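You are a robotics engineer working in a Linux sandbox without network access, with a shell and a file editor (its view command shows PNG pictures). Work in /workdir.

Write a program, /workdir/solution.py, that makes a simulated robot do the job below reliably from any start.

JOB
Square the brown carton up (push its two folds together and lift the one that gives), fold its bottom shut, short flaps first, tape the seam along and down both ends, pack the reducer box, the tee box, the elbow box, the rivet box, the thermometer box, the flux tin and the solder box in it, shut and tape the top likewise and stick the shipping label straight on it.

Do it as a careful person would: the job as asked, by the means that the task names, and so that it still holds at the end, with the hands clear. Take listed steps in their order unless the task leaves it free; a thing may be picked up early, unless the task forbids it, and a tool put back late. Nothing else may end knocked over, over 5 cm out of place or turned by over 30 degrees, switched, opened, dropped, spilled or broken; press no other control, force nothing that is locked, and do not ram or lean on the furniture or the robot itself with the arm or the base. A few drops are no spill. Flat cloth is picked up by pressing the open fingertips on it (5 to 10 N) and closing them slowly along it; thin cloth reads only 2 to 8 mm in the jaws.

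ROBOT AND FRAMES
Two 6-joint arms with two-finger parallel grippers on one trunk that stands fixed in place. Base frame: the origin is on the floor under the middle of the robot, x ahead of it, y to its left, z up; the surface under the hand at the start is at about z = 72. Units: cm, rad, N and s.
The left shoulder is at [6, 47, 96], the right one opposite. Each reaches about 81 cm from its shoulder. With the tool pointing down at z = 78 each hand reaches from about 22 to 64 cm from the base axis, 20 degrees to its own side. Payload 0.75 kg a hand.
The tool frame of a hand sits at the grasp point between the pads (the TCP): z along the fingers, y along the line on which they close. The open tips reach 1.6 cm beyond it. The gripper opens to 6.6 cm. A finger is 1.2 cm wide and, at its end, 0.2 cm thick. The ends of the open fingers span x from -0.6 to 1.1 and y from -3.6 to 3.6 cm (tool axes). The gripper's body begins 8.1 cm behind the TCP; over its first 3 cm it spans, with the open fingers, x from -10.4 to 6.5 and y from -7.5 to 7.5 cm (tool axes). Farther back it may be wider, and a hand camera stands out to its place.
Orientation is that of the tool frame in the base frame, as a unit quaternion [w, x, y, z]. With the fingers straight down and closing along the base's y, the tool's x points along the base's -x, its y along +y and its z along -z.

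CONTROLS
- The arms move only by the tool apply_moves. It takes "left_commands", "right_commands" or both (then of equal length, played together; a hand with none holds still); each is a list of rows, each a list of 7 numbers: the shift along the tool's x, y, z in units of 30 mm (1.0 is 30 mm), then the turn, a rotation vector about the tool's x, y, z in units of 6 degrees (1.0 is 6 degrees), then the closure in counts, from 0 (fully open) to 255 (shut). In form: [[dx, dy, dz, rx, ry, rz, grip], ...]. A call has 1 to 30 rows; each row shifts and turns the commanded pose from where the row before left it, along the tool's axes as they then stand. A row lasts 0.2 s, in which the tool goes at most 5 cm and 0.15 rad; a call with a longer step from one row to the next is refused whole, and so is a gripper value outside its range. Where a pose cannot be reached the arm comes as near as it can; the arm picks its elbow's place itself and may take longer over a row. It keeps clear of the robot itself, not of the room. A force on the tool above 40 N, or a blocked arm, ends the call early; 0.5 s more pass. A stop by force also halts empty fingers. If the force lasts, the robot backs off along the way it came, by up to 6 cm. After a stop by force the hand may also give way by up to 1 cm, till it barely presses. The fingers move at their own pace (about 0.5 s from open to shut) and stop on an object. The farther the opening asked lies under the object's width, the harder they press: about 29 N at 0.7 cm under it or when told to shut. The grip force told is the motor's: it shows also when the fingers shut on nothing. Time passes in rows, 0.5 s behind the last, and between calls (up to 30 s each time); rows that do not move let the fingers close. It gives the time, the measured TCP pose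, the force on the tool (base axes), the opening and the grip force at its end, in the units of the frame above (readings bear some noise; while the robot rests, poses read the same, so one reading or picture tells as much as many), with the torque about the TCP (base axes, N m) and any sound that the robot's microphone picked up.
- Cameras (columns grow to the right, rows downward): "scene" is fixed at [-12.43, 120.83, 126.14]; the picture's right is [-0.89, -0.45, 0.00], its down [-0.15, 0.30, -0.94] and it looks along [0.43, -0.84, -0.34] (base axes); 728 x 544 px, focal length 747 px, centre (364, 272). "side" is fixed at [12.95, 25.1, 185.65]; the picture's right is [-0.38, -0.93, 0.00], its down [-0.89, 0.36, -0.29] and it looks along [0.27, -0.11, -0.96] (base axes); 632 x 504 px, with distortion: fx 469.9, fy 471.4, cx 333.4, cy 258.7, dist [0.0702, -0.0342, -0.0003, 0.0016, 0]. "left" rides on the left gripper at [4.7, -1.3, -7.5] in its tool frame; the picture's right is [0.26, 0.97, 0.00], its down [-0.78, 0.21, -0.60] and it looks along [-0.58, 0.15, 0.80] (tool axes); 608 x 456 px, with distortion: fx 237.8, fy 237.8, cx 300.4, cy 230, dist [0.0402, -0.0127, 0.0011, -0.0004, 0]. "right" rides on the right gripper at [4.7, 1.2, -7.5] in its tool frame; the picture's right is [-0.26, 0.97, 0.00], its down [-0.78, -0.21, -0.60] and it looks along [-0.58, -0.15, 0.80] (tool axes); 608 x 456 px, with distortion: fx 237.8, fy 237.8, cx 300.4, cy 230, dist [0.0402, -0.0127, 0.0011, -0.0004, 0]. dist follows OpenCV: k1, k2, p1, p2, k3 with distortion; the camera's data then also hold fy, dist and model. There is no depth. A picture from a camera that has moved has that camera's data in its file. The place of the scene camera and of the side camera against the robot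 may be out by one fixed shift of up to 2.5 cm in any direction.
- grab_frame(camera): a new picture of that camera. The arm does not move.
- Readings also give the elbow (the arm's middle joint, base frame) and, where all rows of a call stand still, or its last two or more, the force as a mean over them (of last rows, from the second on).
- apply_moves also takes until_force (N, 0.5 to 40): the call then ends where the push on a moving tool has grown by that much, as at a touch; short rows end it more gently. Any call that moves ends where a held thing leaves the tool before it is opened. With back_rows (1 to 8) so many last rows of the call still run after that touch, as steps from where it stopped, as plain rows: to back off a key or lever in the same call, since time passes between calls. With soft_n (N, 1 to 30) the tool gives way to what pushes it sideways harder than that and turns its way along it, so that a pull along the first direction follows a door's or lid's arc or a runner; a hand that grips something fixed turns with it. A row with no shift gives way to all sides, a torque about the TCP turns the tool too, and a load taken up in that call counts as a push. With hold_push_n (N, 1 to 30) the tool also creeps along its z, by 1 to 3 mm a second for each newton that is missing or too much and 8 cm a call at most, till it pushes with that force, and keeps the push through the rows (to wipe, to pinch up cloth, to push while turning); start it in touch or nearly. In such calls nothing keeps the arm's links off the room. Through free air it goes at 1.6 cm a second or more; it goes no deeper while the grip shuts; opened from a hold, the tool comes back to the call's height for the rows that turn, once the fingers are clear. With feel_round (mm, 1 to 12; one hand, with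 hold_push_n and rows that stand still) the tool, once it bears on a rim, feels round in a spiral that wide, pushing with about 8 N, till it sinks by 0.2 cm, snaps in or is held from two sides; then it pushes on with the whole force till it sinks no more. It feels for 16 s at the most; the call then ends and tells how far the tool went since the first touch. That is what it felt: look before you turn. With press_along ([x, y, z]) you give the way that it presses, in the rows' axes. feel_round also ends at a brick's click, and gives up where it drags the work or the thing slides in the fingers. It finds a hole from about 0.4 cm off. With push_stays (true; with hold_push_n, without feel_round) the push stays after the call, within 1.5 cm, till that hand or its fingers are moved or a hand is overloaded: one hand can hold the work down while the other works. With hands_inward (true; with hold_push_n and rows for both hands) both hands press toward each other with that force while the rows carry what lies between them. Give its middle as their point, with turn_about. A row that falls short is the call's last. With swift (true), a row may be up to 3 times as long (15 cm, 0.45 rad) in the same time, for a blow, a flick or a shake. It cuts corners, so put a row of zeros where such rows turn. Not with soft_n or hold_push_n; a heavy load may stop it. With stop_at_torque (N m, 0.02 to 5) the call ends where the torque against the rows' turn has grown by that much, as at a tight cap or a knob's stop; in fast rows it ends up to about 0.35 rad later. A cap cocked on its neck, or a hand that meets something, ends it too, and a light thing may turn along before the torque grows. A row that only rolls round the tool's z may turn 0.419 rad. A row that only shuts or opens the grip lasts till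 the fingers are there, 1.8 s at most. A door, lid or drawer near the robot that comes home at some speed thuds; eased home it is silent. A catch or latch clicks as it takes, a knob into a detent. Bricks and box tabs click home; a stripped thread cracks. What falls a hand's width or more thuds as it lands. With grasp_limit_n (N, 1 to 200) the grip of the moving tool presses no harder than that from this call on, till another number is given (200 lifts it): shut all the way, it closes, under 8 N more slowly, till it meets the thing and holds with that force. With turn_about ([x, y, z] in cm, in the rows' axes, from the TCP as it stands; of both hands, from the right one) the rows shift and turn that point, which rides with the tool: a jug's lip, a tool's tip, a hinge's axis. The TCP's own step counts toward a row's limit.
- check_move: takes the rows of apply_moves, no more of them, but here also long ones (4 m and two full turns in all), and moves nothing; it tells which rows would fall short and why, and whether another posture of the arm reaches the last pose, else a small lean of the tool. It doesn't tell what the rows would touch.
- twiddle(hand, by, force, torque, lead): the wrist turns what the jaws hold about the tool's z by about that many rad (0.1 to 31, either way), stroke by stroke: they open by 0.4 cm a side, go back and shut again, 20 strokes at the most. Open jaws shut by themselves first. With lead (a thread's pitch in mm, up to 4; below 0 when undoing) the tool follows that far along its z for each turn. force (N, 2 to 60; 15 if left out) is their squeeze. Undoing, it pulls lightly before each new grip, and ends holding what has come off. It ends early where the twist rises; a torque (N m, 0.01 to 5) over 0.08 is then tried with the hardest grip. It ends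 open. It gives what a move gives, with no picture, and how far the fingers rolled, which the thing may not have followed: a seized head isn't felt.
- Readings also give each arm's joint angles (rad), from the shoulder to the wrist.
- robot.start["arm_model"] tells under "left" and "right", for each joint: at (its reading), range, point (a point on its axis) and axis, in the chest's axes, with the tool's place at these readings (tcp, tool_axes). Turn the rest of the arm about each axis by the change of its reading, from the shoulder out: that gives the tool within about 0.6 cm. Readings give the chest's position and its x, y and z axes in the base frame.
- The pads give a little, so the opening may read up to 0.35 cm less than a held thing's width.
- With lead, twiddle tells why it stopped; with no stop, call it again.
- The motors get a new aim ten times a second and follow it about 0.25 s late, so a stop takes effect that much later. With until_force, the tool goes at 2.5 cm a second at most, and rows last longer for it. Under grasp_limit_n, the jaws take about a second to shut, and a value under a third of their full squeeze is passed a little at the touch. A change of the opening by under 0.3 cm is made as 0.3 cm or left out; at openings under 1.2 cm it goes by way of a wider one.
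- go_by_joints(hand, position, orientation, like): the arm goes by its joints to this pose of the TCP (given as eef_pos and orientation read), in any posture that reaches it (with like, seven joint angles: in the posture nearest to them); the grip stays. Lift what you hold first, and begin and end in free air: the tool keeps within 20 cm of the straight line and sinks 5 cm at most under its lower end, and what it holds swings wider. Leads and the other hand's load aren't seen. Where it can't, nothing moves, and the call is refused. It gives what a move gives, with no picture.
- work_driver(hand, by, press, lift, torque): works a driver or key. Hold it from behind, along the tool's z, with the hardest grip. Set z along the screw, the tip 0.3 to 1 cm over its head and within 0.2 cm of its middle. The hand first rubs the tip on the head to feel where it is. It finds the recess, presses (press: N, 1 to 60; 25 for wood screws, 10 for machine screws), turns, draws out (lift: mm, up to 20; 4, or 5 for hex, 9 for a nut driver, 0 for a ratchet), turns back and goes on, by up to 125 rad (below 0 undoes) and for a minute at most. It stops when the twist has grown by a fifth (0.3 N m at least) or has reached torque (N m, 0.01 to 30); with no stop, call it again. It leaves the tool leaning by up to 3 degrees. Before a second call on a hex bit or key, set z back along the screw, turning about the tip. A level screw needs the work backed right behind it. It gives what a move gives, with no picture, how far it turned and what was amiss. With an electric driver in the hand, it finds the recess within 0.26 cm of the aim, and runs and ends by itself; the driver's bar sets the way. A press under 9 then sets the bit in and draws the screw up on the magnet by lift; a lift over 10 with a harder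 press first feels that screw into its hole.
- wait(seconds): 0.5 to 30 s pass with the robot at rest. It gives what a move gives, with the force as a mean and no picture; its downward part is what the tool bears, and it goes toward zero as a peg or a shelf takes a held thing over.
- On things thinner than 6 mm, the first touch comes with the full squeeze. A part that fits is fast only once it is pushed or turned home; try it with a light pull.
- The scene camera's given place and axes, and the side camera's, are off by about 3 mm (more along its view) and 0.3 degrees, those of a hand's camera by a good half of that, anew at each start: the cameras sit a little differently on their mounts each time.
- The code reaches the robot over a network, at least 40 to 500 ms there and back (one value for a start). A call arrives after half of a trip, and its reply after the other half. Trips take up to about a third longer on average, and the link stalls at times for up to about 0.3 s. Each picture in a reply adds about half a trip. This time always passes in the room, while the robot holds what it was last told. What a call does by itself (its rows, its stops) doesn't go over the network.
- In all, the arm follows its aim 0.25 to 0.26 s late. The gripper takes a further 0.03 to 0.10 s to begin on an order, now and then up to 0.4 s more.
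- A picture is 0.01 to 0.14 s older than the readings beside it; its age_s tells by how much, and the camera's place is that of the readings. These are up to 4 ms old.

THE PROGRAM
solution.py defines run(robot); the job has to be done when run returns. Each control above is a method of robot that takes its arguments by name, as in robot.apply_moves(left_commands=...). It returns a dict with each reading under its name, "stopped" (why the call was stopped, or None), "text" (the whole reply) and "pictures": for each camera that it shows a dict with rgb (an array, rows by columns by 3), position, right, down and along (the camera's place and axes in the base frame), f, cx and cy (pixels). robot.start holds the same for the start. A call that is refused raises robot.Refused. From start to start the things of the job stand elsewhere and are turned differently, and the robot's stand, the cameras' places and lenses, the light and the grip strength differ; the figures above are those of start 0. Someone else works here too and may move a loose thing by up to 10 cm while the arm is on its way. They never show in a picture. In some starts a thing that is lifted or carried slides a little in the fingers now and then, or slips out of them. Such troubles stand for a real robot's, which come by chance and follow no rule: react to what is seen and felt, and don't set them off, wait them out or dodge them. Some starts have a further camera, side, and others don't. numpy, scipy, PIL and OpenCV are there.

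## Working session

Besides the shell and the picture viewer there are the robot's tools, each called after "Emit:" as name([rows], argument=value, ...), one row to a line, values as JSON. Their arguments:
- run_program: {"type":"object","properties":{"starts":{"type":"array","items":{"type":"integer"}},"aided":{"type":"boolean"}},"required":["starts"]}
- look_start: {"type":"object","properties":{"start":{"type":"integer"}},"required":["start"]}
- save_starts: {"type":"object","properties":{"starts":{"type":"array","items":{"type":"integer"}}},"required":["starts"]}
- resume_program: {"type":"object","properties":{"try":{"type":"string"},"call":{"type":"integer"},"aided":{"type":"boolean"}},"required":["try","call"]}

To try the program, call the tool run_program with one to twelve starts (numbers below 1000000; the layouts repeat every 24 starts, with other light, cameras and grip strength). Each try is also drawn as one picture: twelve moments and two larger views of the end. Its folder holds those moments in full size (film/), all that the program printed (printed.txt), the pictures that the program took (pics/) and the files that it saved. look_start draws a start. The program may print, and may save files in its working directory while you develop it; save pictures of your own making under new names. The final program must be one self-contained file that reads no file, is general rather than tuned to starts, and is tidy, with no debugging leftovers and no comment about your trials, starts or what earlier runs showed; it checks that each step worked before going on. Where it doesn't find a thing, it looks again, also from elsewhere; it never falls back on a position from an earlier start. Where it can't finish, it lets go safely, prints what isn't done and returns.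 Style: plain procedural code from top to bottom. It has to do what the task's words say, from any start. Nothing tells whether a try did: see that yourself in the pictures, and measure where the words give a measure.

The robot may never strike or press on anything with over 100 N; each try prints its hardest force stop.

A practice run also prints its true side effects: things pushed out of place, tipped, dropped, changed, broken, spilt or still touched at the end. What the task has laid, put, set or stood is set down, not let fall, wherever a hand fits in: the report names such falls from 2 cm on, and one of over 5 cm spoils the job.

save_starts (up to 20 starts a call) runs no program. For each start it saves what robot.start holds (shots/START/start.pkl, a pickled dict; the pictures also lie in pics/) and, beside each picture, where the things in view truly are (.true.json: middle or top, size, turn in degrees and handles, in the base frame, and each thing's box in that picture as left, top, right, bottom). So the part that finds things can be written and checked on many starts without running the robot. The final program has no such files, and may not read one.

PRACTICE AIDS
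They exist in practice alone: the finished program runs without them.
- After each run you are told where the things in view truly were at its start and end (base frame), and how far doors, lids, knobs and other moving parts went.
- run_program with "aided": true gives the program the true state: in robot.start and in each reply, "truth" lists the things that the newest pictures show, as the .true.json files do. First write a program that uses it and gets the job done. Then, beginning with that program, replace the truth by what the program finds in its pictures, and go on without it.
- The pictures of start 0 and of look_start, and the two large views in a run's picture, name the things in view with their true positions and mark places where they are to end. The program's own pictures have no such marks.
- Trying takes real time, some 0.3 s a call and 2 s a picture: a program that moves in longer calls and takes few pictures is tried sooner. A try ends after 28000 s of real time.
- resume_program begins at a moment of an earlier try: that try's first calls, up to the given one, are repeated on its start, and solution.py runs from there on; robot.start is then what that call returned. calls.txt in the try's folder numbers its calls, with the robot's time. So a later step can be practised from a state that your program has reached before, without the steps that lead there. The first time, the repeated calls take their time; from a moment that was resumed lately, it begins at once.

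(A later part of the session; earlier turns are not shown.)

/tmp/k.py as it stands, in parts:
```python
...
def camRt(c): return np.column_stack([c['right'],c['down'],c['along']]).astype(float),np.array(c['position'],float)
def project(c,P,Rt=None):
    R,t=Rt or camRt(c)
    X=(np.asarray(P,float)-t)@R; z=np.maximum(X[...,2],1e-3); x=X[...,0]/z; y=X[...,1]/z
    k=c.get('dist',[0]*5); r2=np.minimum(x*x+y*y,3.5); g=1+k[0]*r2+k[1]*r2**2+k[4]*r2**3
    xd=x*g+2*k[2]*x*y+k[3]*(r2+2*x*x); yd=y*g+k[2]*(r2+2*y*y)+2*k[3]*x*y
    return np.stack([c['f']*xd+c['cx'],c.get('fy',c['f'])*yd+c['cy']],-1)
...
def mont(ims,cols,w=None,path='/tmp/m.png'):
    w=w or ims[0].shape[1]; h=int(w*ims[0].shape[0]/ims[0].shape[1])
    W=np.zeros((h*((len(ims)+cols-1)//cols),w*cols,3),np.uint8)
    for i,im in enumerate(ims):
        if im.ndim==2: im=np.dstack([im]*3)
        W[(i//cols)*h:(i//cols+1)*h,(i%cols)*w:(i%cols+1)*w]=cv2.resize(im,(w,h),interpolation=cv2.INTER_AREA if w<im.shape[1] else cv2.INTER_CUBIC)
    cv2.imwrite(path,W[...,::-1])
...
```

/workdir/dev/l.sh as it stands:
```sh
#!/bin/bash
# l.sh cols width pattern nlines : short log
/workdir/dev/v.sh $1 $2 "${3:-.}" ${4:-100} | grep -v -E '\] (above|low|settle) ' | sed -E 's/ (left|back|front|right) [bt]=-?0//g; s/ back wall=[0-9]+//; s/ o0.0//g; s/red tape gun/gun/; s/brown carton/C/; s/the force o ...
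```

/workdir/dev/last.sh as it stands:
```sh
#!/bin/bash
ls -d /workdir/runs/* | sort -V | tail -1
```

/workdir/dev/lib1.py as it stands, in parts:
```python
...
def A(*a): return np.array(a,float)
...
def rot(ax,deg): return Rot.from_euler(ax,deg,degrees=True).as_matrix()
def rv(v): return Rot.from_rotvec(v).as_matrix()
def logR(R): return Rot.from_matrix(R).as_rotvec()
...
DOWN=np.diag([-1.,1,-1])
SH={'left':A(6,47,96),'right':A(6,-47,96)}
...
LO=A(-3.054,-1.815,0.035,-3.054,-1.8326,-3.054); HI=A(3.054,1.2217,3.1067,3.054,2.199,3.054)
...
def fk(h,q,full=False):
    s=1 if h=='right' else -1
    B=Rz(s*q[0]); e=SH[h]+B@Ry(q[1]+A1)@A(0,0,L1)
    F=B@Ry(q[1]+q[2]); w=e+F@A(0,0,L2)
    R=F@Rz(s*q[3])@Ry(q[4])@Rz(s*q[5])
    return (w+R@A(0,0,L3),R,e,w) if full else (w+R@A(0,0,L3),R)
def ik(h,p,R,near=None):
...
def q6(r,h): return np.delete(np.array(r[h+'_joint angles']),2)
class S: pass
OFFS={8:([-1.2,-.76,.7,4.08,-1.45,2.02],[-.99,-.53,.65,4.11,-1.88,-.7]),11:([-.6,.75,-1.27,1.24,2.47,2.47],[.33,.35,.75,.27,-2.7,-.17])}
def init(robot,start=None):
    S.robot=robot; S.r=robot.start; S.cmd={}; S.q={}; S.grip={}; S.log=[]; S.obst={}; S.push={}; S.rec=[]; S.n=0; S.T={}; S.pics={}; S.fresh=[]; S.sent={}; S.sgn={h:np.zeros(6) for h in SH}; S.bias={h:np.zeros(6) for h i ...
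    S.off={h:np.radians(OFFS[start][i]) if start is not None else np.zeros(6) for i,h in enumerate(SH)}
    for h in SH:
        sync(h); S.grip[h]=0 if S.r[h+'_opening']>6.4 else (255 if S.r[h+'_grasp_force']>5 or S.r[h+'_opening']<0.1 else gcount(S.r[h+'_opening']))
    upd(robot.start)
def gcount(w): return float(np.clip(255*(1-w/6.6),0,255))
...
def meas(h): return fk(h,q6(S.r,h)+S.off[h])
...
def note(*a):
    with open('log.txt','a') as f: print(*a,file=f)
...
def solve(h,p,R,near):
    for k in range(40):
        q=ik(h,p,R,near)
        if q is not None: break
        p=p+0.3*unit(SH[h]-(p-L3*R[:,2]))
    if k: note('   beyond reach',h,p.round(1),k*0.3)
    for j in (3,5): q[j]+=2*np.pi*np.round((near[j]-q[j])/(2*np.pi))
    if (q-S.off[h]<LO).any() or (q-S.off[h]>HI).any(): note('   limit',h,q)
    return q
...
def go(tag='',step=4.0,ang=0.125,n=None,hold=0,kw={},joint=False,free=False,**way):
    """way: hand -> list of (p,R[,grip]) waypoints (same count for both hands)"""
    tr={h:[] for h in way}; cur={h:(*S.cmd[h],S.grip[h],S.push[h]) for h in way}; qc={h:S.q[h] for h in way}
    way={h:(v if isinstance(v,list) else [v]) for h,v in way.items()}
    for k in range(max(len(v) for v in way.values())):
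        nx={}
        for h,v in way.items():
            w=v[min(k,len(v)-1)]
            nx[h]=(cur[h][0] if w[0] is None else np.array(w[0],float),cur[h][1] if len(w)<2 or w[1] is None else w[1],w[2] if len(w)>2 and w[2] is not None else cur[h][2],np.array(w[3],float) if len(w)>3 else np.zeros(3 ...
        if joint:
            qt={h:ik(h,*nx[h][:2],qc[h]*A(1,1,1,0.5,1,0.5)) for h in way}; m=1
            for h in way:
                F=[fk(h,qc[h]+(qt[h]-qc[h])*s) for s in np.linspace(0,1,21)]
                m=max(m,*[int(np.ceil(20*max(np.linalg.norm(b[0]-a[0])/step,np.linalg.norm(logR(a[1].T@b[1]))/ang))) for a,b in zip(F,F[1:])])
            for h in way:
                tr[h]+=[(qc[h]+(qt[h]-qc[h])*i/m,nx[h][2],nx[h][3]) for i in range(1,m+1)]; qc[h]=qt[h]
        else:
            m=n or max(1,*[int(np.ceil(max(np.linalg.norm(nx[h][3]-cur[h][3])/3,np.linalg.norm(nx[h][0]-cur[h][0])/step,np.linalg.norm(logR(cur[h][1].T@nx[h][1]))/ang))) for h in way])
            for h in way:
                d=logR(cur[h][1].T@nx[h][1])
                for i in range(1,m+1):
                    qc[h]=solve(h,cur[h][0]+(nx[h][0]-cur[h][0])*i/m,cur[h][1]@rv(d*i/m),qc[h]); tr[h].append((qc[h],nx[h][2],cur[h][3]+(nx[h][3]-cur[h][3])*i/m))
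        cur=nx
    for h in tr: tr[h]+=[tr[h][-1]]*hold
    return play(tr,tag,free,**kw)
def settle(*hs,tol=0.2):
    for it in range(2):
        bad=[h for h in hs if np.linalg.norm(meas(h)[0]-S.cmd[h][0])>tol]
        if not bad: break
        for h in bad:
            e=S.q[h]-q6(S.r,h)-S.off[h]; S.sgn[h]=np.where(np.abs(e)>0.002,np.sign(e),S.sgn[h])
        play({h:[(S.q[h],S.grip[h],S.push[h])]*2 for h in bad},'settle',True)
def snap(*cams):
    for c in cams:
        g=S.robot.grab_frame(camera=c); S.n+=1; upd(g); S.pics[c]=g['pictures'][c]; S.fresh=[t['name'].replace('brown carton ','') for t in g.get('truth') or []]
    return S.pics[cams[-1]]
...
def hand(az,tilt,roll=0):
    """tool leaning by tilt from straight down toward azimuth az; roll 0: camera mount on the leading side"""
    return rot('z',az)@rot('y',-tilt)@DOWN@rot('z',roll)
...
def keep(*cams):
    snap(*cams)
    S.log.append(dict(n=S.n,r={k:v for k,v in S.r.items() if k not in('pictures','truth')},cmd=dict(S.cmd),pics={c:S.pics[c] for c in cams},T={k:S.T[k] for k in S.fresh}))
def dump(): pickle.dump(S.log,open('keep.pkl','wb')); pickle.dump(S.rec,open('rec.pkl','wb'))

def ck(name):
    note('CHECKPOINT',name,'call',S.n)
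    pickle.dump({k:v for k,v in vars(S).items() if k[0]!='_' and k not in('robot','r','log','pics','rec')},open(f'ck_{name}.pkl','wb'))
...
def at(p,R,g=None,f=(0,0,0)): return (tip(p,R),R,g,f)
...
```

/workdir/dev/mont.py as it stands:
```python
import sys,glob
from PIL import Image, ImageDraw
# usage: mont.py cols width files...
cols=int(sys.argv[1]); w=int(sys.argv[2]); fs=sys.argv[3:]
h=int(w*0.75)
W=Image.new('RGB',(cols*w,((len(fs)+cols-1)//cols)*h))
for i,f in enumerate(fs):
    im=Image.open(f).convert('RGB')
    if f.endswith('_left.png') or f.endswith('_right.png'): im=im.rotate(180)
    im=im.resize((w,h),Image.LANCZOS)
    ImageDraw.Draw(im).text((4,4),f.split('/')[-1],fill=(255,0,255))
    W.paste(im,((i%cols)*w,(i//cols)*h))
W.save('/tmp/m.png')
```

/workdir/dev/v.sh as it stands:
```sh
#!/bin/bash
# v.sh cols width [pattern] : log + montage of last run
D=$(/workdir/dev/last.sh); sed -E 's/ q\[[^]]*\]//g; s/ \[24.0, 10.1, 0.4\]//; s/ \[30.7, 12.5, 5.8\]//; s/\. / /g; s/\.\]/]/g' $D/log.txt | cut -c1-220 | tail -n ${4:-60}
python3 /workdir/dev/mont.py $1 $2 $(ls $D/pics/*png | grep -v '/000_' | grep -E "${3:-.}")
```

View /tmp/m.png

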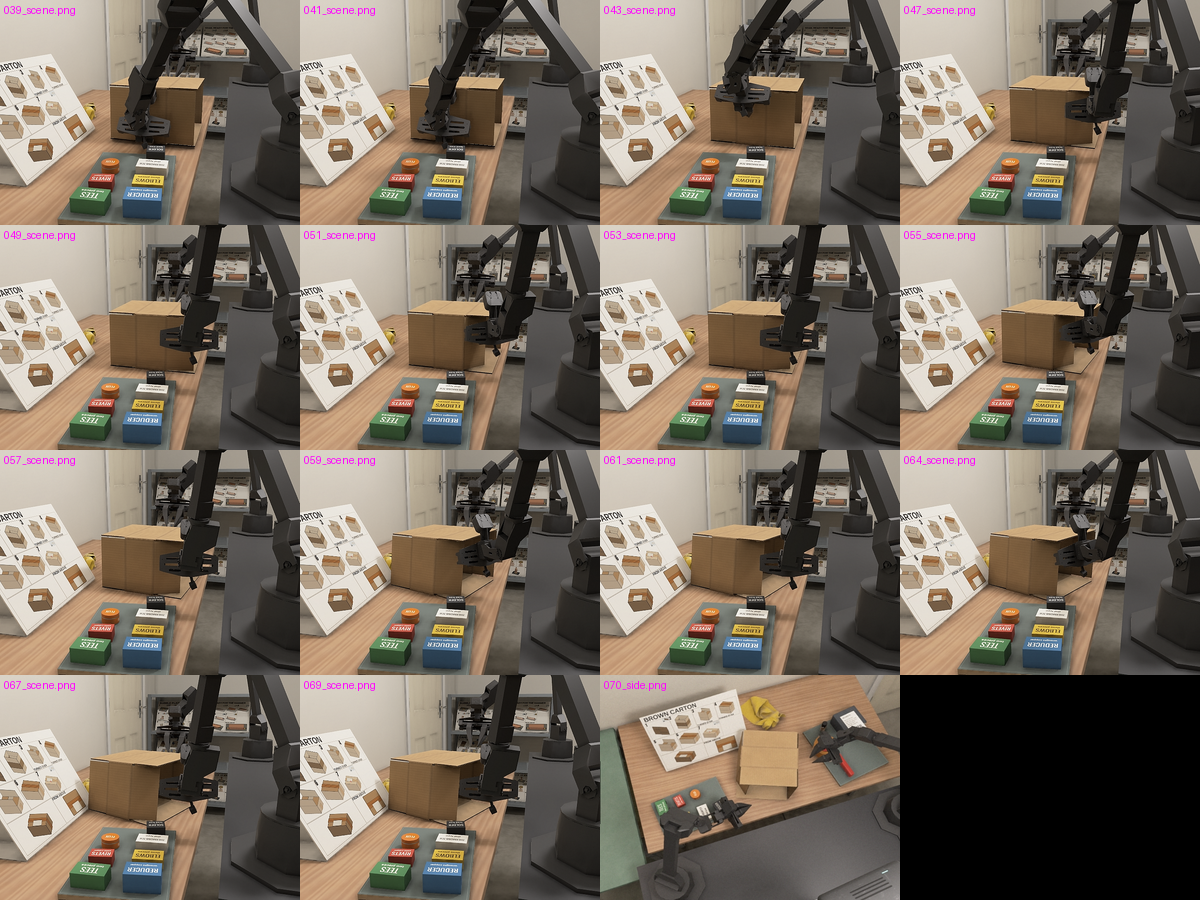

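```bash
cd /workdir
cat > dev/e7.py <<'E'
def run(robot):
    init(robot,8); snap('side','scene','right'); 
    go('a',joint=True,free=True,right=(A(42,-33,95),hand(10,10),0)); snap('right'); 
    note(S.T['red tape gun'])
    t=S.T['red tape gun']; G=A(*t['centre']); y=t['yaw']; U=rot('z',y)
    for u,v,z,az,tl in [(6,0,86,0,0),(12,0,82,0,0),(12,-2,81,60,25),(13,1,81,-70,20),(-7,-1,84,0,0),(-6,3,82,-80,25)]:
        go('a',joint=True,free=True,right=(G*A(1,1,0)+U@A(u,v,z),hand(y+az,tl),0)); keep('right')
    dump()
E
cat dev/lib1.py dev/e7.py > solution.py
```

```text
(no output)
```

Emit:
run_program(starts=[8], aided=true)

```text
start 8: the program ran to its end; ended at 27 s after 17 calls; force stops 0; side effects: none; picture: runs/018_start8/film.png
truly, at the start (base frame, cm): brown carton middle [45.4, 2.7, 72.2], turned -90.0 degrees; reducer box middle [32.1, 45.3, 75.2], turned 9.0 degrees; brown carton inside top [41.0, 2.7, 80.8], turned -90.0 degrees; tee box middle [42.4, 46.7, 74.8], turned 4.0 degrees; elbow box middle [33.1, 37.6, 74.6], turned 8.0 degrees; rivet box middle [43.5, 39.0, 74.5], turned 11.0 degrees; thermometer box middle [34.2, 29.9, 74.7], turned 5.0 degrees; flux tin middle [44.5, 31.2, 74.6], turned 7.0 degrees; solder box middle [35.2, 22.1, 75.0], turned 10.0 degrees; shipping label middle [54.9, -49.4, 80.7], turned -80.0 degrees; brown carton front bottom flap middle [36.1, 2.7, 72.2], turned to 0.0 degrees (shut 90.0, open 0.0); brown carton left bottom flap middle [36.4, 6.2, 72.9], turned to 0.0 degrees (shut 90.0, open 0.0); brown carton back bottom flap middle [36.1, -14.3, 73.2], turned to 0.0 degrees (shut 90.0, open 0.0); brown carton left wall middle [45.4, 6.2, 72.9], turned to 2.0 degrees (shut 90.0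, open 0.0); order board middle [38.8, 34.4, 72.6], turned 7.0 degrees; brown carton back wall middle [45.5, -14.3, 73.2], turned to 178.0 degrees (shut 90.0, open 0.0)
truly, at the end (base frame, cm): brown carton middle [45.4, 2.7, 72.2], turned -90.0 degrees; reducer box middle [32.1, 45.3, 75.2], turned 9.0 degrees; brown carton inside top [41.0, 2.7, 80.8], turned -90.0 degrees; tee box middle [42.4, 46.7, 74.8], turned 4.0 degrees; elbow box middle [33.1, 37.6, 74.6], turned 8.0 degrees; rivet box middle [43.5, 39.0, 74.5], turned 11.0 degrees; thermometer box middle [34.2, 29.9, 74.7], turned 5.0 degrees; flux tin middle [44.5, 31.2, 74.6], turned 7.0 degrees; solder box middle [35.2, 22.1, 75.0], turned 10.0 degrees; shipping label middle [54.9, -49.4, 80.7], turned -80.0 degrees; red tape gun middle [41.6, -34.2, 76.1], turned 10.0 degrees; tape board middle [46.9, -43.6, 72.6], turned -80.0 degrees; brown carton back bottom flap middle [36.1, -14.3, 73.2], turned to 0.0 degrees (shut 90.0, open 0.0); brown carton back wall middle [45.5, -14.3, 73.2], turned to 178.0 degrees (shut 90.0, open 0.0); label feeder middle [57.5, -49.0, 76.9], turned -80.0 degrees; brown carton back top flap middle [54.8, -14.3, 73.2], turned to 0.0 degrees (shut 90.0, open 0.0)
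truly, parts that move: brown carton front bottom flap turns from 90 (shut) to 0 (open) degrees: 0 at the start, 0 to 0 on the way, 0 at the end; brown carton left bottom flap turns from 90 (shut) to 0 (open) degrees: 0 at the start, 0 to 0 on the way, 0 at the end; brown carton back bottom flap turns from 90 (shut) to 0 (open) degrees: 0 at the start, 0 to 0 on the way, 0 at the end; brown carton left wall turns from 90 (shut) to 0 (open) degrees: 2 at the start, 2 to 2 on the way, 2 at the end; brown carton back wall turns from 90 (shut) to 0 (open) degrees: 178 at the start, 178 to 178 on the way, 178 at the end; brown carton right wall turns from 90 (shut) to 0 (open) degrees: 2 at the start, 2 to 2 on the way, 2 at the end; brown carton right bottom flap turns from 90 (shut) to 0 (open) degrees: -0 at the start, -0 to -0 on the way, -0 at the end; brown carton right top flap turns from 90 (shut) to 0 (open) degrees: -0 at the start, -0 to -0 on the way, -0 at the end
```

```bash
cd /workdir; cat $(dev/last.sh)/log.txt | cut -c1-250; python3 dev/mont.py 3 560 $(ls $(dev/last.sh)/pics/*right.png | tail -6)
```

```text
[4 4] a r p[41.9 -32.6 94.9] d[-0.1 0.4 -0.1] a1 F[5. 3. -0.] o6.6 q[0.4 0.1 1.9 -0.1 1.1 0.2]
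{'name': 'red tape gun', 'centre': [45.2, -35.0, 76.1], 'size': [30.7, 12.5, 5.8], 'yaw': 10.0, 'tilt': 0, 'foot_top_z': [73.2, 79.0], 'handles': [[36.3, -38.2, 76.1]]}
[6 7] a r p[51. -33.8 86.2] d[-0.1 0.1 0.2] a1 F[-6. -1. 0.] o6.6 q[0.3 0.5 1.5 -0.1 1.1 0.1]
[8 9] a r p[56.9 -32.8 82.2] d[-0.1 0.1 0.2] a1 F[-7. -3. 0.] o6.6 q[0.3 0.8 1.2 -0.1 1.2 0.1]
[10 12] a r p[57.1 -34.5 80.6] d[-0.3 0.4 -0.4] a1 F[7. 0. -2.] o6.6 q[0.1 0.7 1.5 0.5 0.9 -1.4]
[12 18] a r p[58. -31.5 81.2] d[0.2 0.2 0.2] a1 F[-8. -3. 2.] o6.6 q[0.4 0.8 1.2 -0.4 1.1 1.6]
[14 22] a r p[38.5 -37.1 84. ] d[-0. 0.1 -0. ] a0 F[6. 2. -2.] o6.6 q[0.3 0.2 2.1 -0.1 0.9 0.1]
[16 26] a r p[39. -33. 82.3] d[0.2 0.1 0.3] a1 F[-4. -3. 2.] o6.6 q[0.6 0.4 2. -0.6 1. 2.2]
```

View /tmp/m.png

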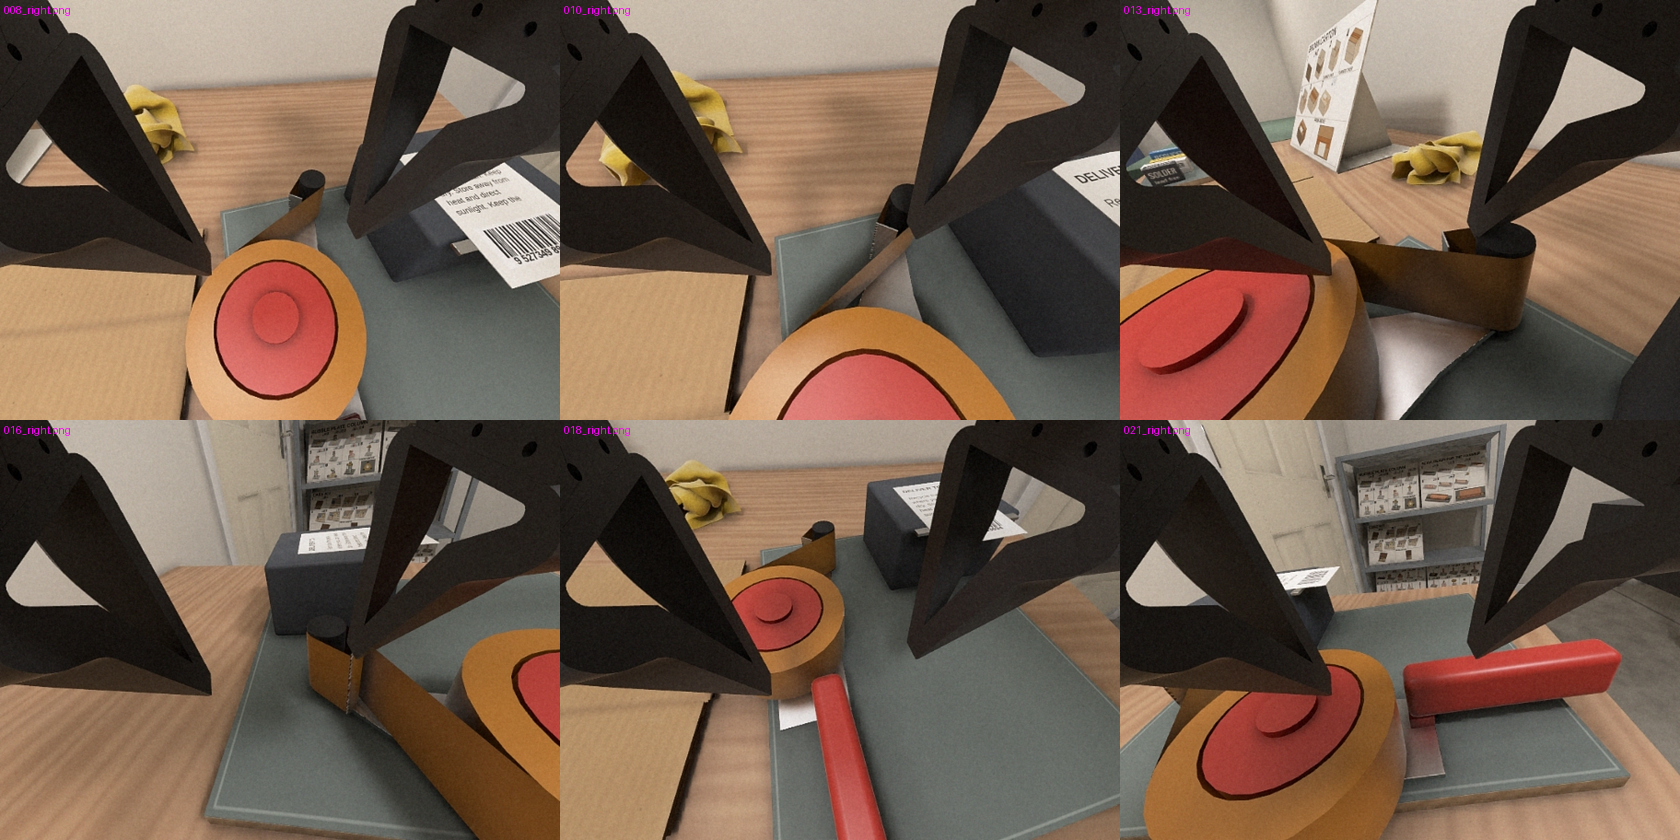

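```bash
cd /workdir; cat dev/lib1.py dev/vis0.py > /tmp/k.py; cat >> /tmp/k.py <<'E'
L=pickle.load(open('/workdir/runs/018_start8/keep.pkl','rb'))
off=np.radians(OFFS[8][1]); ims=[]
def truecam(e,h='right',off=off):
    c=e['pics'][h]; q=q6(e['r'],h); p0,R0=fk(h,q); p1,R1=fk(h,q+off); R,t=camRt(c)
    return R1@R0.T@R, p1+R1@R0.T@(t-p0)
for i,z in ((0,78.6),(1,78.6),(3,78.6),(4,77.8)):
    e=L[i]; t=e['T']['red tape gun']; G=A(*t['centre']); U=rot('z',t['yaw']); print(t)
    res=0.04; u,v=np.meshgrid(np.arange(17,-7,-res) if i<4 else np.arange(7,-17,-res),np.arange(8,-8,-res),indexing='ij')
    P=G*A(1,1,0)+np.stack([u,v,np.full_like(u,z)],-1)@U.T
    uv=project(e['pics']['right'],P,truecam(e)).astype(np.float32)
    im=cv2.remap(e['pics']['right']['rgb'],uv[...,0],uv[...,1],cv2.INTER_CUBIC); im=(255*(im/255.)**0.7).astype(np.uint8)
    for k in range(-16,18,2):
        y=int((u[0,0]-k)/res); cv2.line(im,(0,y),(400,y),(0,255,255),1) if k%4==0 else None; cv2.putText(im,str(k),(0,y),0,0.4,(255,255,255))
    for k in range(-8,8,2):
        x=int((8-k)/res); cv2.line(im,(x,0),(x,600),(0,255,255),1) if k%4==0 else None; cv2.putText(im,str(k),(x,10),0,0.4,(255,255,255))
    ims.append(im)
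mont(ims,4)
E
python3 /tmp/k.py
```

```text
{'name': 'red tape gun', 'centre': [45.2, -35.0, 76.1], 'size': [30.7, 12.5, 5.8], 'yaw': 10.0, 'tilt': 0, 'foot_top_z': [73.2, 79.0], 'handles': [[36.3, -38.2, 76.1]]}
{'name': 'red tape gun', 'centre': [45.2, -35.0, 76.1], 'size': [30.7, 12.5, 5.8], 'yaw': 10.0, 'tilt': 0, 'foot_top_z': [73.2, 79.0], 'handles': [[36.3, -38.2, 76.1]]}
{'name': 'red tape gun', 'centre': [41.6, -34.2, 76.1], 'size': [30.7, 12.5, 5.8], 'yaw': 10.0, 'tilt': 0, 'foot_top_z': [73.2, 79.0], 'handles': [[32.7, -37.5, 76.1]]}
{'name': 'red tape gun', 'centre': [41.6, -34.2, 76.1], 'size': [30.7, 12.5, 5.8], 'yaw': 10.0, 'tilt': 0, 'foot_top_z': [73.2, 79.0], 'handles': [[32.7, -37.5, 76.1]]}
```

View /tmp/m.png

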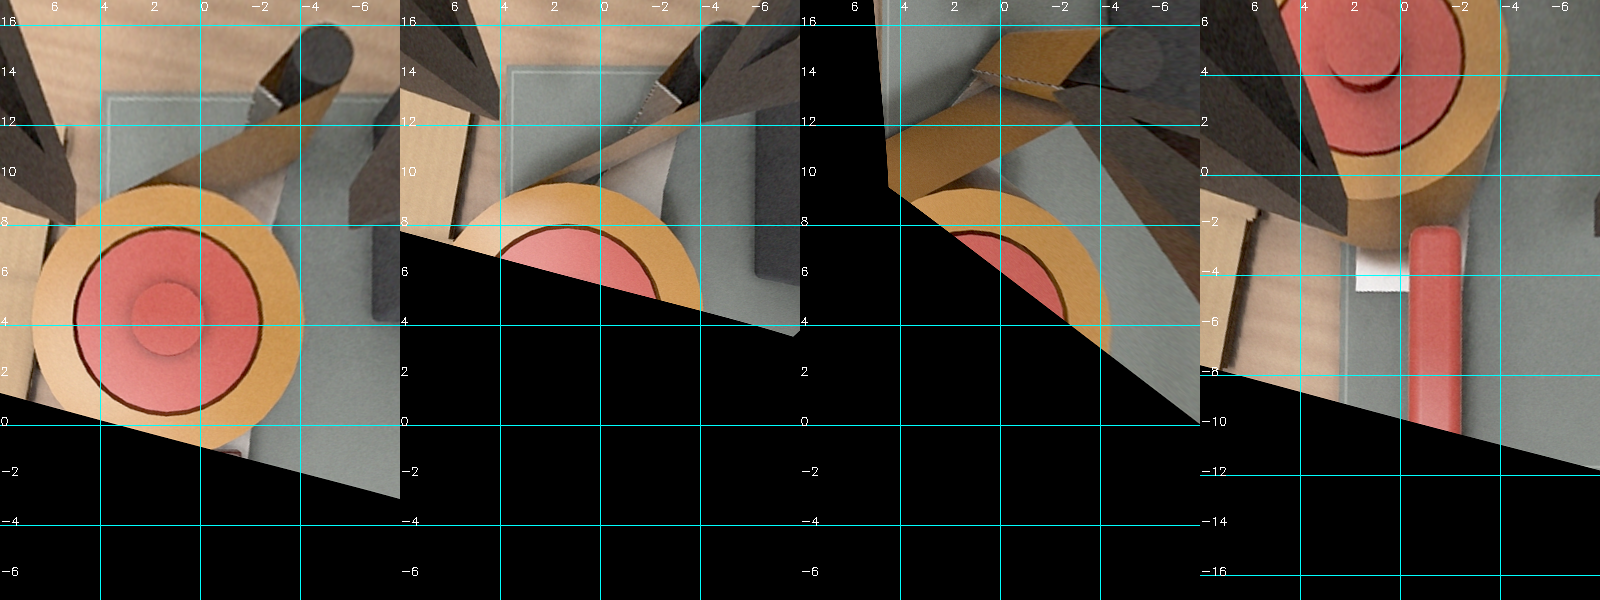

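```bash
cd /workdir
python3 - <<'E'
s=open('/workdir/dev/lib1.py').read()
s=s.replace("qt={h:ik(h,*nx[h][:2],qc[h]*A(1,1,1,0.5,1,0.5)) for h in way}; m=1","qt={h:(joint[h] if isinstance(joint,dict) and h in joint else ik(h,*nx[h][:2],qc[h]*A(1,1,1,0.5,1,0.5))) for h in way}; m=1")
s=s.replace("np.linalg.norm(logR(a[1].T@b[1]))/ang))) for a,b in zip(F,F[1:])])","np.linalg.norm(logR(a[1].T@b[1]))/ang))) for a,b in zip(F,F[1:])],int(np.abs(qt[h]-qc[h]).max()/0.16))")
s+='''
def branches(h,poses):
    """joint paths of both wrist postures along the poses, each with its margin (rad) to limits and singularity"""
    out=[]; P=[poses[0][:2]]
    for a,b in zip(poses,poses[1:]):
        d=logR(a[1].T@b[1]); m=int(max(np.linalg.norm(d)/0.15,np.linalg.norm(b[0]-a[0])/3))+1
        P+=[(a[0]+(b[0]-a[0])*i/m,a[1]@rv(d*i/m)) for i in range(1,m+1)]
    q0=ik(h,*P[0])
    if q0 is None: return [(-9,None)]
    for fl in (0,1):
        q=q0.copy()
        if fl: q[3]-=np.pi*np.sign(q[3]); q[4]*=-1; q[5]-=np.pi*np.sign(q[5])
        Q=[q]
        for p,R in P[1:]:
            q=ik(h,p,R,Q[-1])
            if q is None: return [(-9,None)]
            alt=q.copy(); alt[3]+=np.pi; alt[4]*=-1; alt[5]+=np.pi
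            for c in (q,alt):
                for j in (3,5): c[j]+=2*np.pi*np.round((Q[-1][j]-c[j])/(2*np.pi))
            Q.append(min(q,alt,key=lambda c:np.abs(c-Q[-1]).sum()))
        Q=np.array(Q); Qr=Q-S.off[h]
        out.append((min((Qr-LO).min(),(HI-Qr).min(),np.abs(Q[:,4]).min()*1.5),Q))
    return sorted(out,key=lambda o:-o[0])
'''
s=s.replace("""    for j in (3,5): q[j]+=2*np.pi*np.round((near[j]-q[j])/(2*np.pi))
""","""    alt=q.copy(); alt[3]+=np.pi; alt[4]*=-1; alt[5]+=np.pi
    for c in (q,alt):
        for j in (3,5): c[j]+=2*np.pi*np.round((near[j]-c[j])/(2*np.pi))
    q=min(q,alt,key=lambda c:np.abs(c-near).sum())
""")
s+='''
ROLLER=A(14.2,-5.1,0); GRIPAT=A(-5.8,-1.8,-0.8)
def gunpose(p,az,beta):
    """gun frame (origin, axes u v n) with the roller axis at p, travelling toward azimuth az, handle raised by beta"""
    X=rot('z',az)@A(1,0,0); b=np.radians(beta); u=-X*np.cos(b)-Z*np.sin(b); v=-X*np.sin(b)+Z*np.cos(b)
    G=np.column_stack([u,v,np.cross(u,v)]); return np.array(p,float)-G@ROLLER,G
def gunhand(p,az,beta):
    o,G=gunpose(p,az,beta); return o+G@GRIPAT,G@DOWN
'''
open('/workdir/dev/lib1.py','w').write(s)
E
cat dev/lib1.py > /tmp/k.py; cat >> /tmp/k.py <<'E'
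S.off={h:np.zeros(6) for h in SH}
for az in (90,105,120,135,150,165,180):
  for c in [(38,-8),(38,0),(44,-4),(44,4)]:
    s=''
    for top in (90.9,82.5):
        X=rot('z',az)@A(1,0,0); C=A(*c,top)
        P=[gunhand(C+X*x+Z*z,az,b) for x,z,b in[(-16,-5,70),(-13.5,1.2,60),(13.5,1.2,50),(13.5,-6,50),(15,-6,85)]]
        b=branches('right',P); s+=f'   m={b[0][0]:.2f} '+(f"q3min {b[0][1][:,2].min():.2f} q456 {b[0][1][0,3:].round(1)}->{b[0][1][-1,3:].round(1)}" if b[0][1] is not None else '')
    print(az,c,s)
E
python3 /tmp/k.py
```

```text
90 (38, -8)    m=-9.00    m=-9.00 
90 (38, 0)    m=-9.00    m=-9.00 
90 (44, -4)    m=-9.00    m=-9.00 
90 (44, 4)    m=-9.00    m=-9.00 
105 (38, -8)    m=0.25 q3min 0.64 q456 [-2.3  1.  -0.9]->[-1.8  1.1 -1.2]   m=0.13 q3min 0.81 q456 [-2.4  1.2 -0.7]->[-1.9  1.2 -1. ]
105 (38, 0)    m=-9.00    m=-9.00 
105 (44, -4)    m=-9.00    m=-9.00 
105 (44, 4)    m=-9.00    m=-9.00 
120 (38, -8)    m=0.47 q3min 1.28 q456 [ 0.3 -0.8  2.6]->[ 1.1 -1.   2.2]   m=0.37 q3min 1.37 q456 [ 0.2 -1.1  2.7]->[ 1.  -1.1  2.4]
120 (38, 0)    m=0.22 q3min 0.54 q456 [-2.6  0.8 -0.8]->[-1.9  0.9 -1.1]   m=0.09 q3min 0.74 q456 [-2.7  1.  -0.6]->[-2.   1.  -0.9]
120 (44, -4)    m=0.38 q3min 0.93 q456 [ 0.3 -0.7  2.6]->[ 1.1 -0.8  2.1]   m=0.24 q3min 1.05 q456 [ 0.2 -0.9  2.7]->[ 1.  -0.9  2.3]
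120 (44, 4)    m=-9.00    m=-9.00 
135 (38, -8)    m=-0.00 q3min 1.69 q456 [-0.3 -0.7  3.1]->[ 0.8 -0.8  2.5]   m=0.11 q3min 1.78 q456 [-0.3 -1.   2.9]->[ 0.6 -1.   2.7]
135 (38, 0)    m=0.20 q3min 1.27 q456 [-0.1 -0.6  2.9]->[ 0.9 -0.8  2.3]   m=0.23 q3min 1.36 q456 [-0.1 -0.9  2.8]->[ 0.8 -0.9  2.5]
135 (44, -4)    m=-0.05 q3min 1.46 q456 [-0.4 -0.6  3.1]->[ 0.7 -0.7  2.5]   m=0.07 q3min 1.55 q456 [-0.3 -0.9  3. ]->[ 0.6 -0.9  2.7]
135 (44, 4)    m=0.14 q3min 0.94 q456 [-0.1 -0.5  2.9]->[ 0.9 -0.6  2.3]   m=0.18 q3min 1.06 q456 [-0.1 -0.7  2.9]->[ 0.7 -0.8  2.5]
150 (38, -8)    m=-0.86 q3min 1.98 q456 [2.3 0.8 0.3]->[ 3.4  0.8 -0.3]   m=-0.69 q3min 2.03 q456 [2.4 1.  0.1]->[ 3.3  1.  -0.2]
150 (38, 0)    m=-0.97 q3min 1.69 q456 [2.5 0.7 0.2]->[ 3.5  0.7 -0.4]   m=-0.78 q3min 1.78 q456 [2.6 0.9 0. ]->[ 3.5  0.9 -0.3]
150 (44, -4)    m=-0.70 q3min 1.66 q456 [2.2 0.8 0.4]->[ 3.2  0.7 -0.2]   m=-0.55 q3min 1.71 q456 [2.4 0.9 0.2]->[ 3.2  0.9 -0.1]
150 (44, 4)    m=-0.90 q3min 1.44 q456 [2.3 0.6 0.4]->[ 3.4  0.5 -0.3]   m=-0.69 q3min 1.50 q456 [2.5 0.7 0.2]->[ 3.3  0.8 -0.2]
165 (38, -8)    m=-0.28 q3min 1.73 q456 [2.  1.  0.6]->[2.8 0.8 0.2]   m=-0.23 q3min 1.78 q456 [2.1 1.1 0.3]->[2.8 1.1 0.1]
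165 (38, 0)    m=-0.36 q3min 1.54 q456 [2.  0.8 0.6]->[2.9 0.7 0.1]   m=-0.29 q3min 1.59 q456 [2.2 1.  0.3]->[3. 1. 0.]
165 (44, -4)    m=-0.01 q3min 1.36 q456 [1.9 0.9 0.7]->[2.6 0.8 0.3]   m=-0.03 q3min 1.41 q456 [2.  1.  0.5]->[2.7 1.  0.2]
165 (44, 4)    m=-0.10 q3min 1.10 q456 [1.9 0.8 0.8]->[2.7 0.6 0.3]   m=-0.10 q3min 1.16 q456 [2.  0.8 0.6]->[2.8 0.8 0.1]
180 (38, -8)    m=0.39 q3min 1.43 q456 [1.8 1.2 0.8]->[2.2 1.  0.5]   m=0.31 q3min 1.48 q456 [1.8 1.2 0.6]->[2.3 1.2 0.2]
180 (38, 0)    m=0.28 q3min 1.19 q456 [1.8 1.  0.9]->[2.3 0.9 0.5]   m=0.22 q3min 1.25 q456 [1.9 1.1 0.6]->[2.5 1.1 0.3]
180 (44, -4)    m=0.39 q3min 0.94 q456 [1.7 1.1 1. ]->[2.1 1.  0.6]   m=0.28 q3min 1.01 q456 [1.7 1.2 0.8]->[2.2 1.2 0.4]
180 (44, 4)    m=0.11 q3min 0.39 q456 [1.5 1.  1.3]->[2.2 0.9 0.6]   m=0.06 q3min 0.57 q456 [1.7 1.  1. ]->[2.3 1.  0.4]
```

```bash
cd /workdir; cat > dev/e7.py <<'E'
def gun():
    t=S.T['red tape gun']; return A(*t['centre']),rot('z',t['yaw'])
def gstate():
    t=S.T['red tape gun']; p,R=meas('right'); note('   gun',{k:v for k,v in t.items() if k in('centre','yaw','tilt','handles','foot_top_z')},'in hand',(R.T@(A(*t['centre'])-p)).round(1),(R.T@(A(*t['handles'][0])-p)).round(1),[k for k in S.fresh if 'tape' in k])
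def run(robot):
    init(robot,8); snap('side','scene')
    G,U=gun()
    go('above',joint=True,free=True,right=(G+U@GRIPAT+10*Z,U@DOWN,gcount(5.5)),left=at(A(44,10,80),hand(-45,20),255))
    go('low',free=True,right=(G+U@GRIPAT+6*Z,U@DOWN)); snap('right'); G,U=gun()
    go('low',free=True,right=(G+U@GRIPAT+5*Z,U@DOWN)); settle('right'); snap('right'); G,U=gun()
    go('down',step=1.5,right=(G+U@GRIPAT,U@DOWN),left=at(A(44,10,72.9),hand(-45,20),255,-10*Z))
    go('shut',hold=3,right=(None,None,255)); snap('right'); gstate()
    go('lift',step=1,right=(G+U@GRIPAT+12*Z,U@DOWN)); snap('right'); gstate()
    ck('lifted')
    az=120; X=rot('z',az)@A(1,0,0); P0=A(52,-19,73.3+1.15)
    path=[gunhand(P0+12*Z,az,60),gunhand(P0,az,60),gunhand(P0+16*X,az,60)]
    b=branches('right',path); note(b[0][0],b[0][1][0],b[1][0])
    go('up',right=(A(36,-36,106),U@DOWN))
    go('turn',joint={'right':b[0][1][0]},right=path[0]); snap('right','scene'); gstate()
    go('low',free=True,right=gunhand(P0+2*Z,az,60)); snap('right'); gstate()
    ck('over')
    go('touch',step=0.5,right=gunhand(P0,az,60)+(None,-5*Z)); snap('right'); gstate()
    for d in (4,10,16):
        go('draw',step=0.7,right=gunhand(P0+d*X,az,60)+(None,-5*Z)); snap('right'); gstate()
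    ck('drawn')
    snap('side')
    for h,b in ((3,60),(6,60),(6,100)):
        go('rise',step=0.7,right=gunhand(P0+16*X+h*Z,az,b)); snap('right'); gstate()
    snap('side','scene')
E
cat dev/lib1.py dev/e7.py > solution.py
```

```text
(no output)
```

Emit:
run_program(starts=[8], aided=true)

```text
start 8: the program crashed; ended at 1 s after 2 calls; force stops 0; side effects: none; picture: runs/019_start8/film.png
truly, at the start (base frame, cm): brown carton middle [45.4, 2.7, 72.2], turned -90.0 degrees; reducer box middle [32.1, 45.3, 75.2], turned 9.0 degrees; brown carton inside top [41.0, 2.7, 80.8], turned -90.0 degrees; tee box middle [42.4, 46.7, 74.8], turned 4.0 degrees; elbow box middle [33.1, 37.6, 74.6], turned 8.0 degrees; rivet box middle [43.5, 39.0, 74.5], turned 11.0 degrees; thermometer box middle [34.2, 29.9, 74.7], turned 5.0 degrees; flux tin middle [44.5, 31.2, 74.6], turned 7.0 degrees; solder box middle [35.2, 22.1, 75.0], turned 10.0 degrees; shipping label middle [54.9, -49.4, 80.7], turned -80.0 degrees; brown carton front bottom flap middle [36.1, 2.7, 72.2], turned to 0.0 degrees (shut 90.0, open 0.0); brown carton left bottom flap middle [36.4, 6.2, 72.9], turned to 0.0 degrees (shut 90.0, open 0.0); brown carton back bottom flap middle [36.1, -14.3, 73.2], turned to 0.0 degrees (shut 90.0, open 0.0); brown carton left wall middle [45.4, 6.2, 72.9], turned to 2.0 degrees (shut 90.0, open 0.0); order board middle [38.8, 34.4, 72.6], turned 7.0 degrees; brown carton back wall middle [45.5, -14.3, 73.2], turned to 178.0 degrees (shut 90.0, open 0.0)
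truly, at the end (base frame, cm): brown carton middle [45.4, 2.7, 72.2], turned -90.0 degrees; reducer box middle [32.1, 45.3, 75.2], turned 9.0 degrees; brown carton inside top [41.0, 2.7, 80.8], turned -90.0 degrees; tee box middle [42.4, 46.7, 74.8], turned 4.0 degrees; elbow box middle [33.1, 37.6, 74.6], turned 8.0 degrees; rivet box middle [43.5, 39.0, 74.5], turned 11.0 degrees; thermometer box middle [34.2, 29.9, 74.7], turned 5.0 degrees; flux tin middle [44.5, 31.2, 74.6], turned 7.0 degrees; solder box middle [35.2, 22.1, 75.0], turned 10.0 degrees; shipping label middle [54.9, -49.4, 80.7], turned -80.0 degrees; brown carton front bottom flap middle [36.1, 2.7, 72.2], turned to 0.0 degrees (shut 90.0, open 0.0); brown carton left bottom flap middle [36.4, 6.2, 72.9], turned to 0.0 degrees (shut 90.0, open 0.0); brown carton back bottom flap middle [36.1, -14.3, 73.2], turned to 0.0 degrees (shut 90.0, open 0.0); brown carton left wall middle [45.4, 6.2, 72.9], turned to 2.0 degrees (shut 90.0, open 0.0); order board middle [38.8, 34.4, 72.6], turned 7.0 degrees; brown carton back wall middle [45.5, -14.3, 73.2], turned to 178.0 degrees (shut 90.0, open 0.0)
truly, parts that move: brown carton front bottom flap turns from 90 (shut) to 0 (open) degrees: 0 at the start, 0 to 0 on the way, 0 at the end; brown carton left bottom flap turns from 90 (shut) to 0 (open) degrees: 0 at the start, 0 to 0 on the way, 0 at the end; brown carton back bottom flap turns from 90 (shut) to 0 (open) degrees: 0 at the start, 0 to 0 on the way, 0 at the end; brown carton left wall turns from 90 (shut) to 0 (open) degrees: 2 at the start, 2 to 2 on the way, 2 at the end; brown carton back wall turns from 90 (shut) to 0 (open) degrees: 178 at the start, 178 to 178 on the way, 178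 at the end
Traceback (most recent call last):
  File "solution.py", line 238, in run
    G,U=gun()
        ~~~^^
  File "solution.py", line 233, in gun
    t=S.T['red tape gun']; return A(*t['centre']),rot('z',t['yaw'])
      ~~~^^^^^^^^^^^^^^^^
KeyError: 'red tape gun'
```

```bash
cd /workdir; dev/l.sh 4 400 '0(1[1-9]|[2-9].)_'
```

```text
sed: can't read /workdir/runs/019_start8/log.txt: No such file or directory
```

View /tmp/m.png

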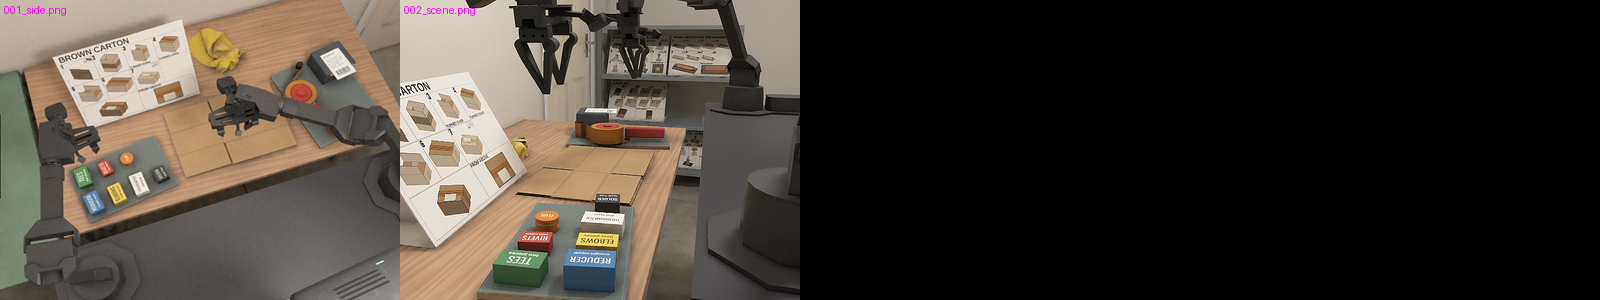

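```bash
cd /workdir; sed -i "s/    init(robot,8); snap('side','scene')/    init(robot,8); go('above',joint=True,free=True,right=(A(42,-35,95),hand(10,10),0)); snap('right')/" dev/e7.py; cat dev/lib1.py dev/e7.py > solution.py
```

```text
(no output)
```

Emit:
run_program(starts=[8], aided=true)

```text
start 8: the program ran to its end; ended at 54 s after 35 calls; force stops 0; side effects: order gun is still touched; carton left is still touched; picture: runs/020_start8/film.png
truly, at the start (base frame, cm): brown carton middle [45.4, 2.7, 72.2], turned -90.0 degrees; reducer box middle [32.1, 45.3, 75.2], turned 9.0 degrees; brown carton inside top [41.0, 2.7, 80.8], turned -90.0 degrees; tee box middle [42.4, 46.7, 74.8], turned 4.0 degrees; elbow box middle [33.1, 37.6, 74.6], turned 8.0 degrees; rivet box middle [43.5, 39.0, 74.5], turned 11.0 degrees; thermometer box middle [34.2, 29.9, 74.7], turned 5.0 degrees; flux tin middle [44.5, 31.2, 74.6], turned 7.0 degrees; solder box middle [35.2, 22.1, 75.0], turned 10.0 degrees; shipping label middle [54.9, -49.4, 80.7], turned -80.0 degrees; brown carton front bottom flap middle [36.1, 2.7, 72.2], turned to 0.0 degrees (shut 90.0, open 0.0); brown carton left bottom flap middle [36.4, 6.2, 72.9], turned to 0.0 degrees (shut 90.0, open 0.0); brown carton back bottom flap middle [36.1, -14.3, 73.2], turned to 0.0 degrees (shut 90.0, open 0.0); brown carton left wall middle [45.4, 6.2, 72.9], turned to 2.0 degrees (shut 90.0, open 0.0); order board middle [38.8, 34.4, 72.6], turned 7.0 degrees; brown carton back wall middle [45.5, -14.3, 73.2], turned to 178.0 degrees (shut 90.0, open 0.0)
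truly, at the end (base frame, cm): brown carton middle [46.2, 1.8, 72.2], turned -90.0 degrees; reducer box middle [32.1, 45.3, 75.2], turned 9.0 degrees; brown carton inside top [41.8, 1.9, 80.8], turned -90.0 degrees; tee box middle [42.4, 46.7, 74.8], turned 4.0 degrees; elbow box middle [33.1, 37.6, 74.6], turned 8.0 degrees; rivet box middle [43.5, 39.0, 74.5], turned 11.0 degrees; thermometer box middle [34.2, 29.9, 74.7], turned 5.0 degrees; flux tin middle [44.5, 31.2, 74.6], turned 7.0 degrees; solder box middle [35.2, 22.1, 75.0], turned 10.0 degrees; shipping label middle [54.9, -49.4, 80.7], turned -80.0 degrees; brown carton left wall middle [46.3, 5.3, 72.8], turned to 2.0 degrees (shut 90.0, open 0.0); brown carton left bottom flap middle [37.3, 5.4, 72.8], turned to 0.0 degrees (shut 90.0, open 0.0); red tape gun middle [50.5, -9.6, 92.3], turned 43.0 degrees; brown carton front bottom flap middle [36.9, 1.9, 72.2], turned to 0.1 degrees (shut 90.0, open 0.0); brown carton left top flap middle [55.3, 5.3, 72.8], turned to 0.2 degrees (shut 90.0, open 0.0); brown carton front top flap middle [55.6, 1.8, 72.2], turned to 0.0 degrees (shut 90.0, open 0.0)
truly, parts that move: brown carton front bottom flap turns from 90 (shut) to 0 (open) degrees: 0 at the start, 0 to 0.1 on the way, 0.1 at the end; brown carton left bottom flap turns from 90 (shut) to 0 (open) degrees: 0 at the start, 0 to 0 on the way, 0 at the end; brown carton back bottom flap turns from 90 (shut) to 0 (open) degrees: 0 at the start, 0 to 0 on the way, 0 at the end; brown carton left wall turns from 90 (shut) to 0 (open) degrees: 2 at the start, 2 to 2 on the way, 2 at the end; brown carton back wall turns from 90 (shut) to 0 (open) degrees: 178 at the start, 178 to 178 on the way, 178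 at the end; brown carton right wall turns from 90 (shut) to 0 (open) degrees: 2 at the start, 2 to 2 on the way, 2 at the end; brown carton right bottom flap turns from 90 (shut) to 0 (open) degrees: -0 at the start, -0 to -0 on the way, -0 at the end; brown carton left top flap turns from 90 (shut) to 0 (open) degrees: 0 at the start, 0 to 0.2 on the way, 0.2 at the end
```

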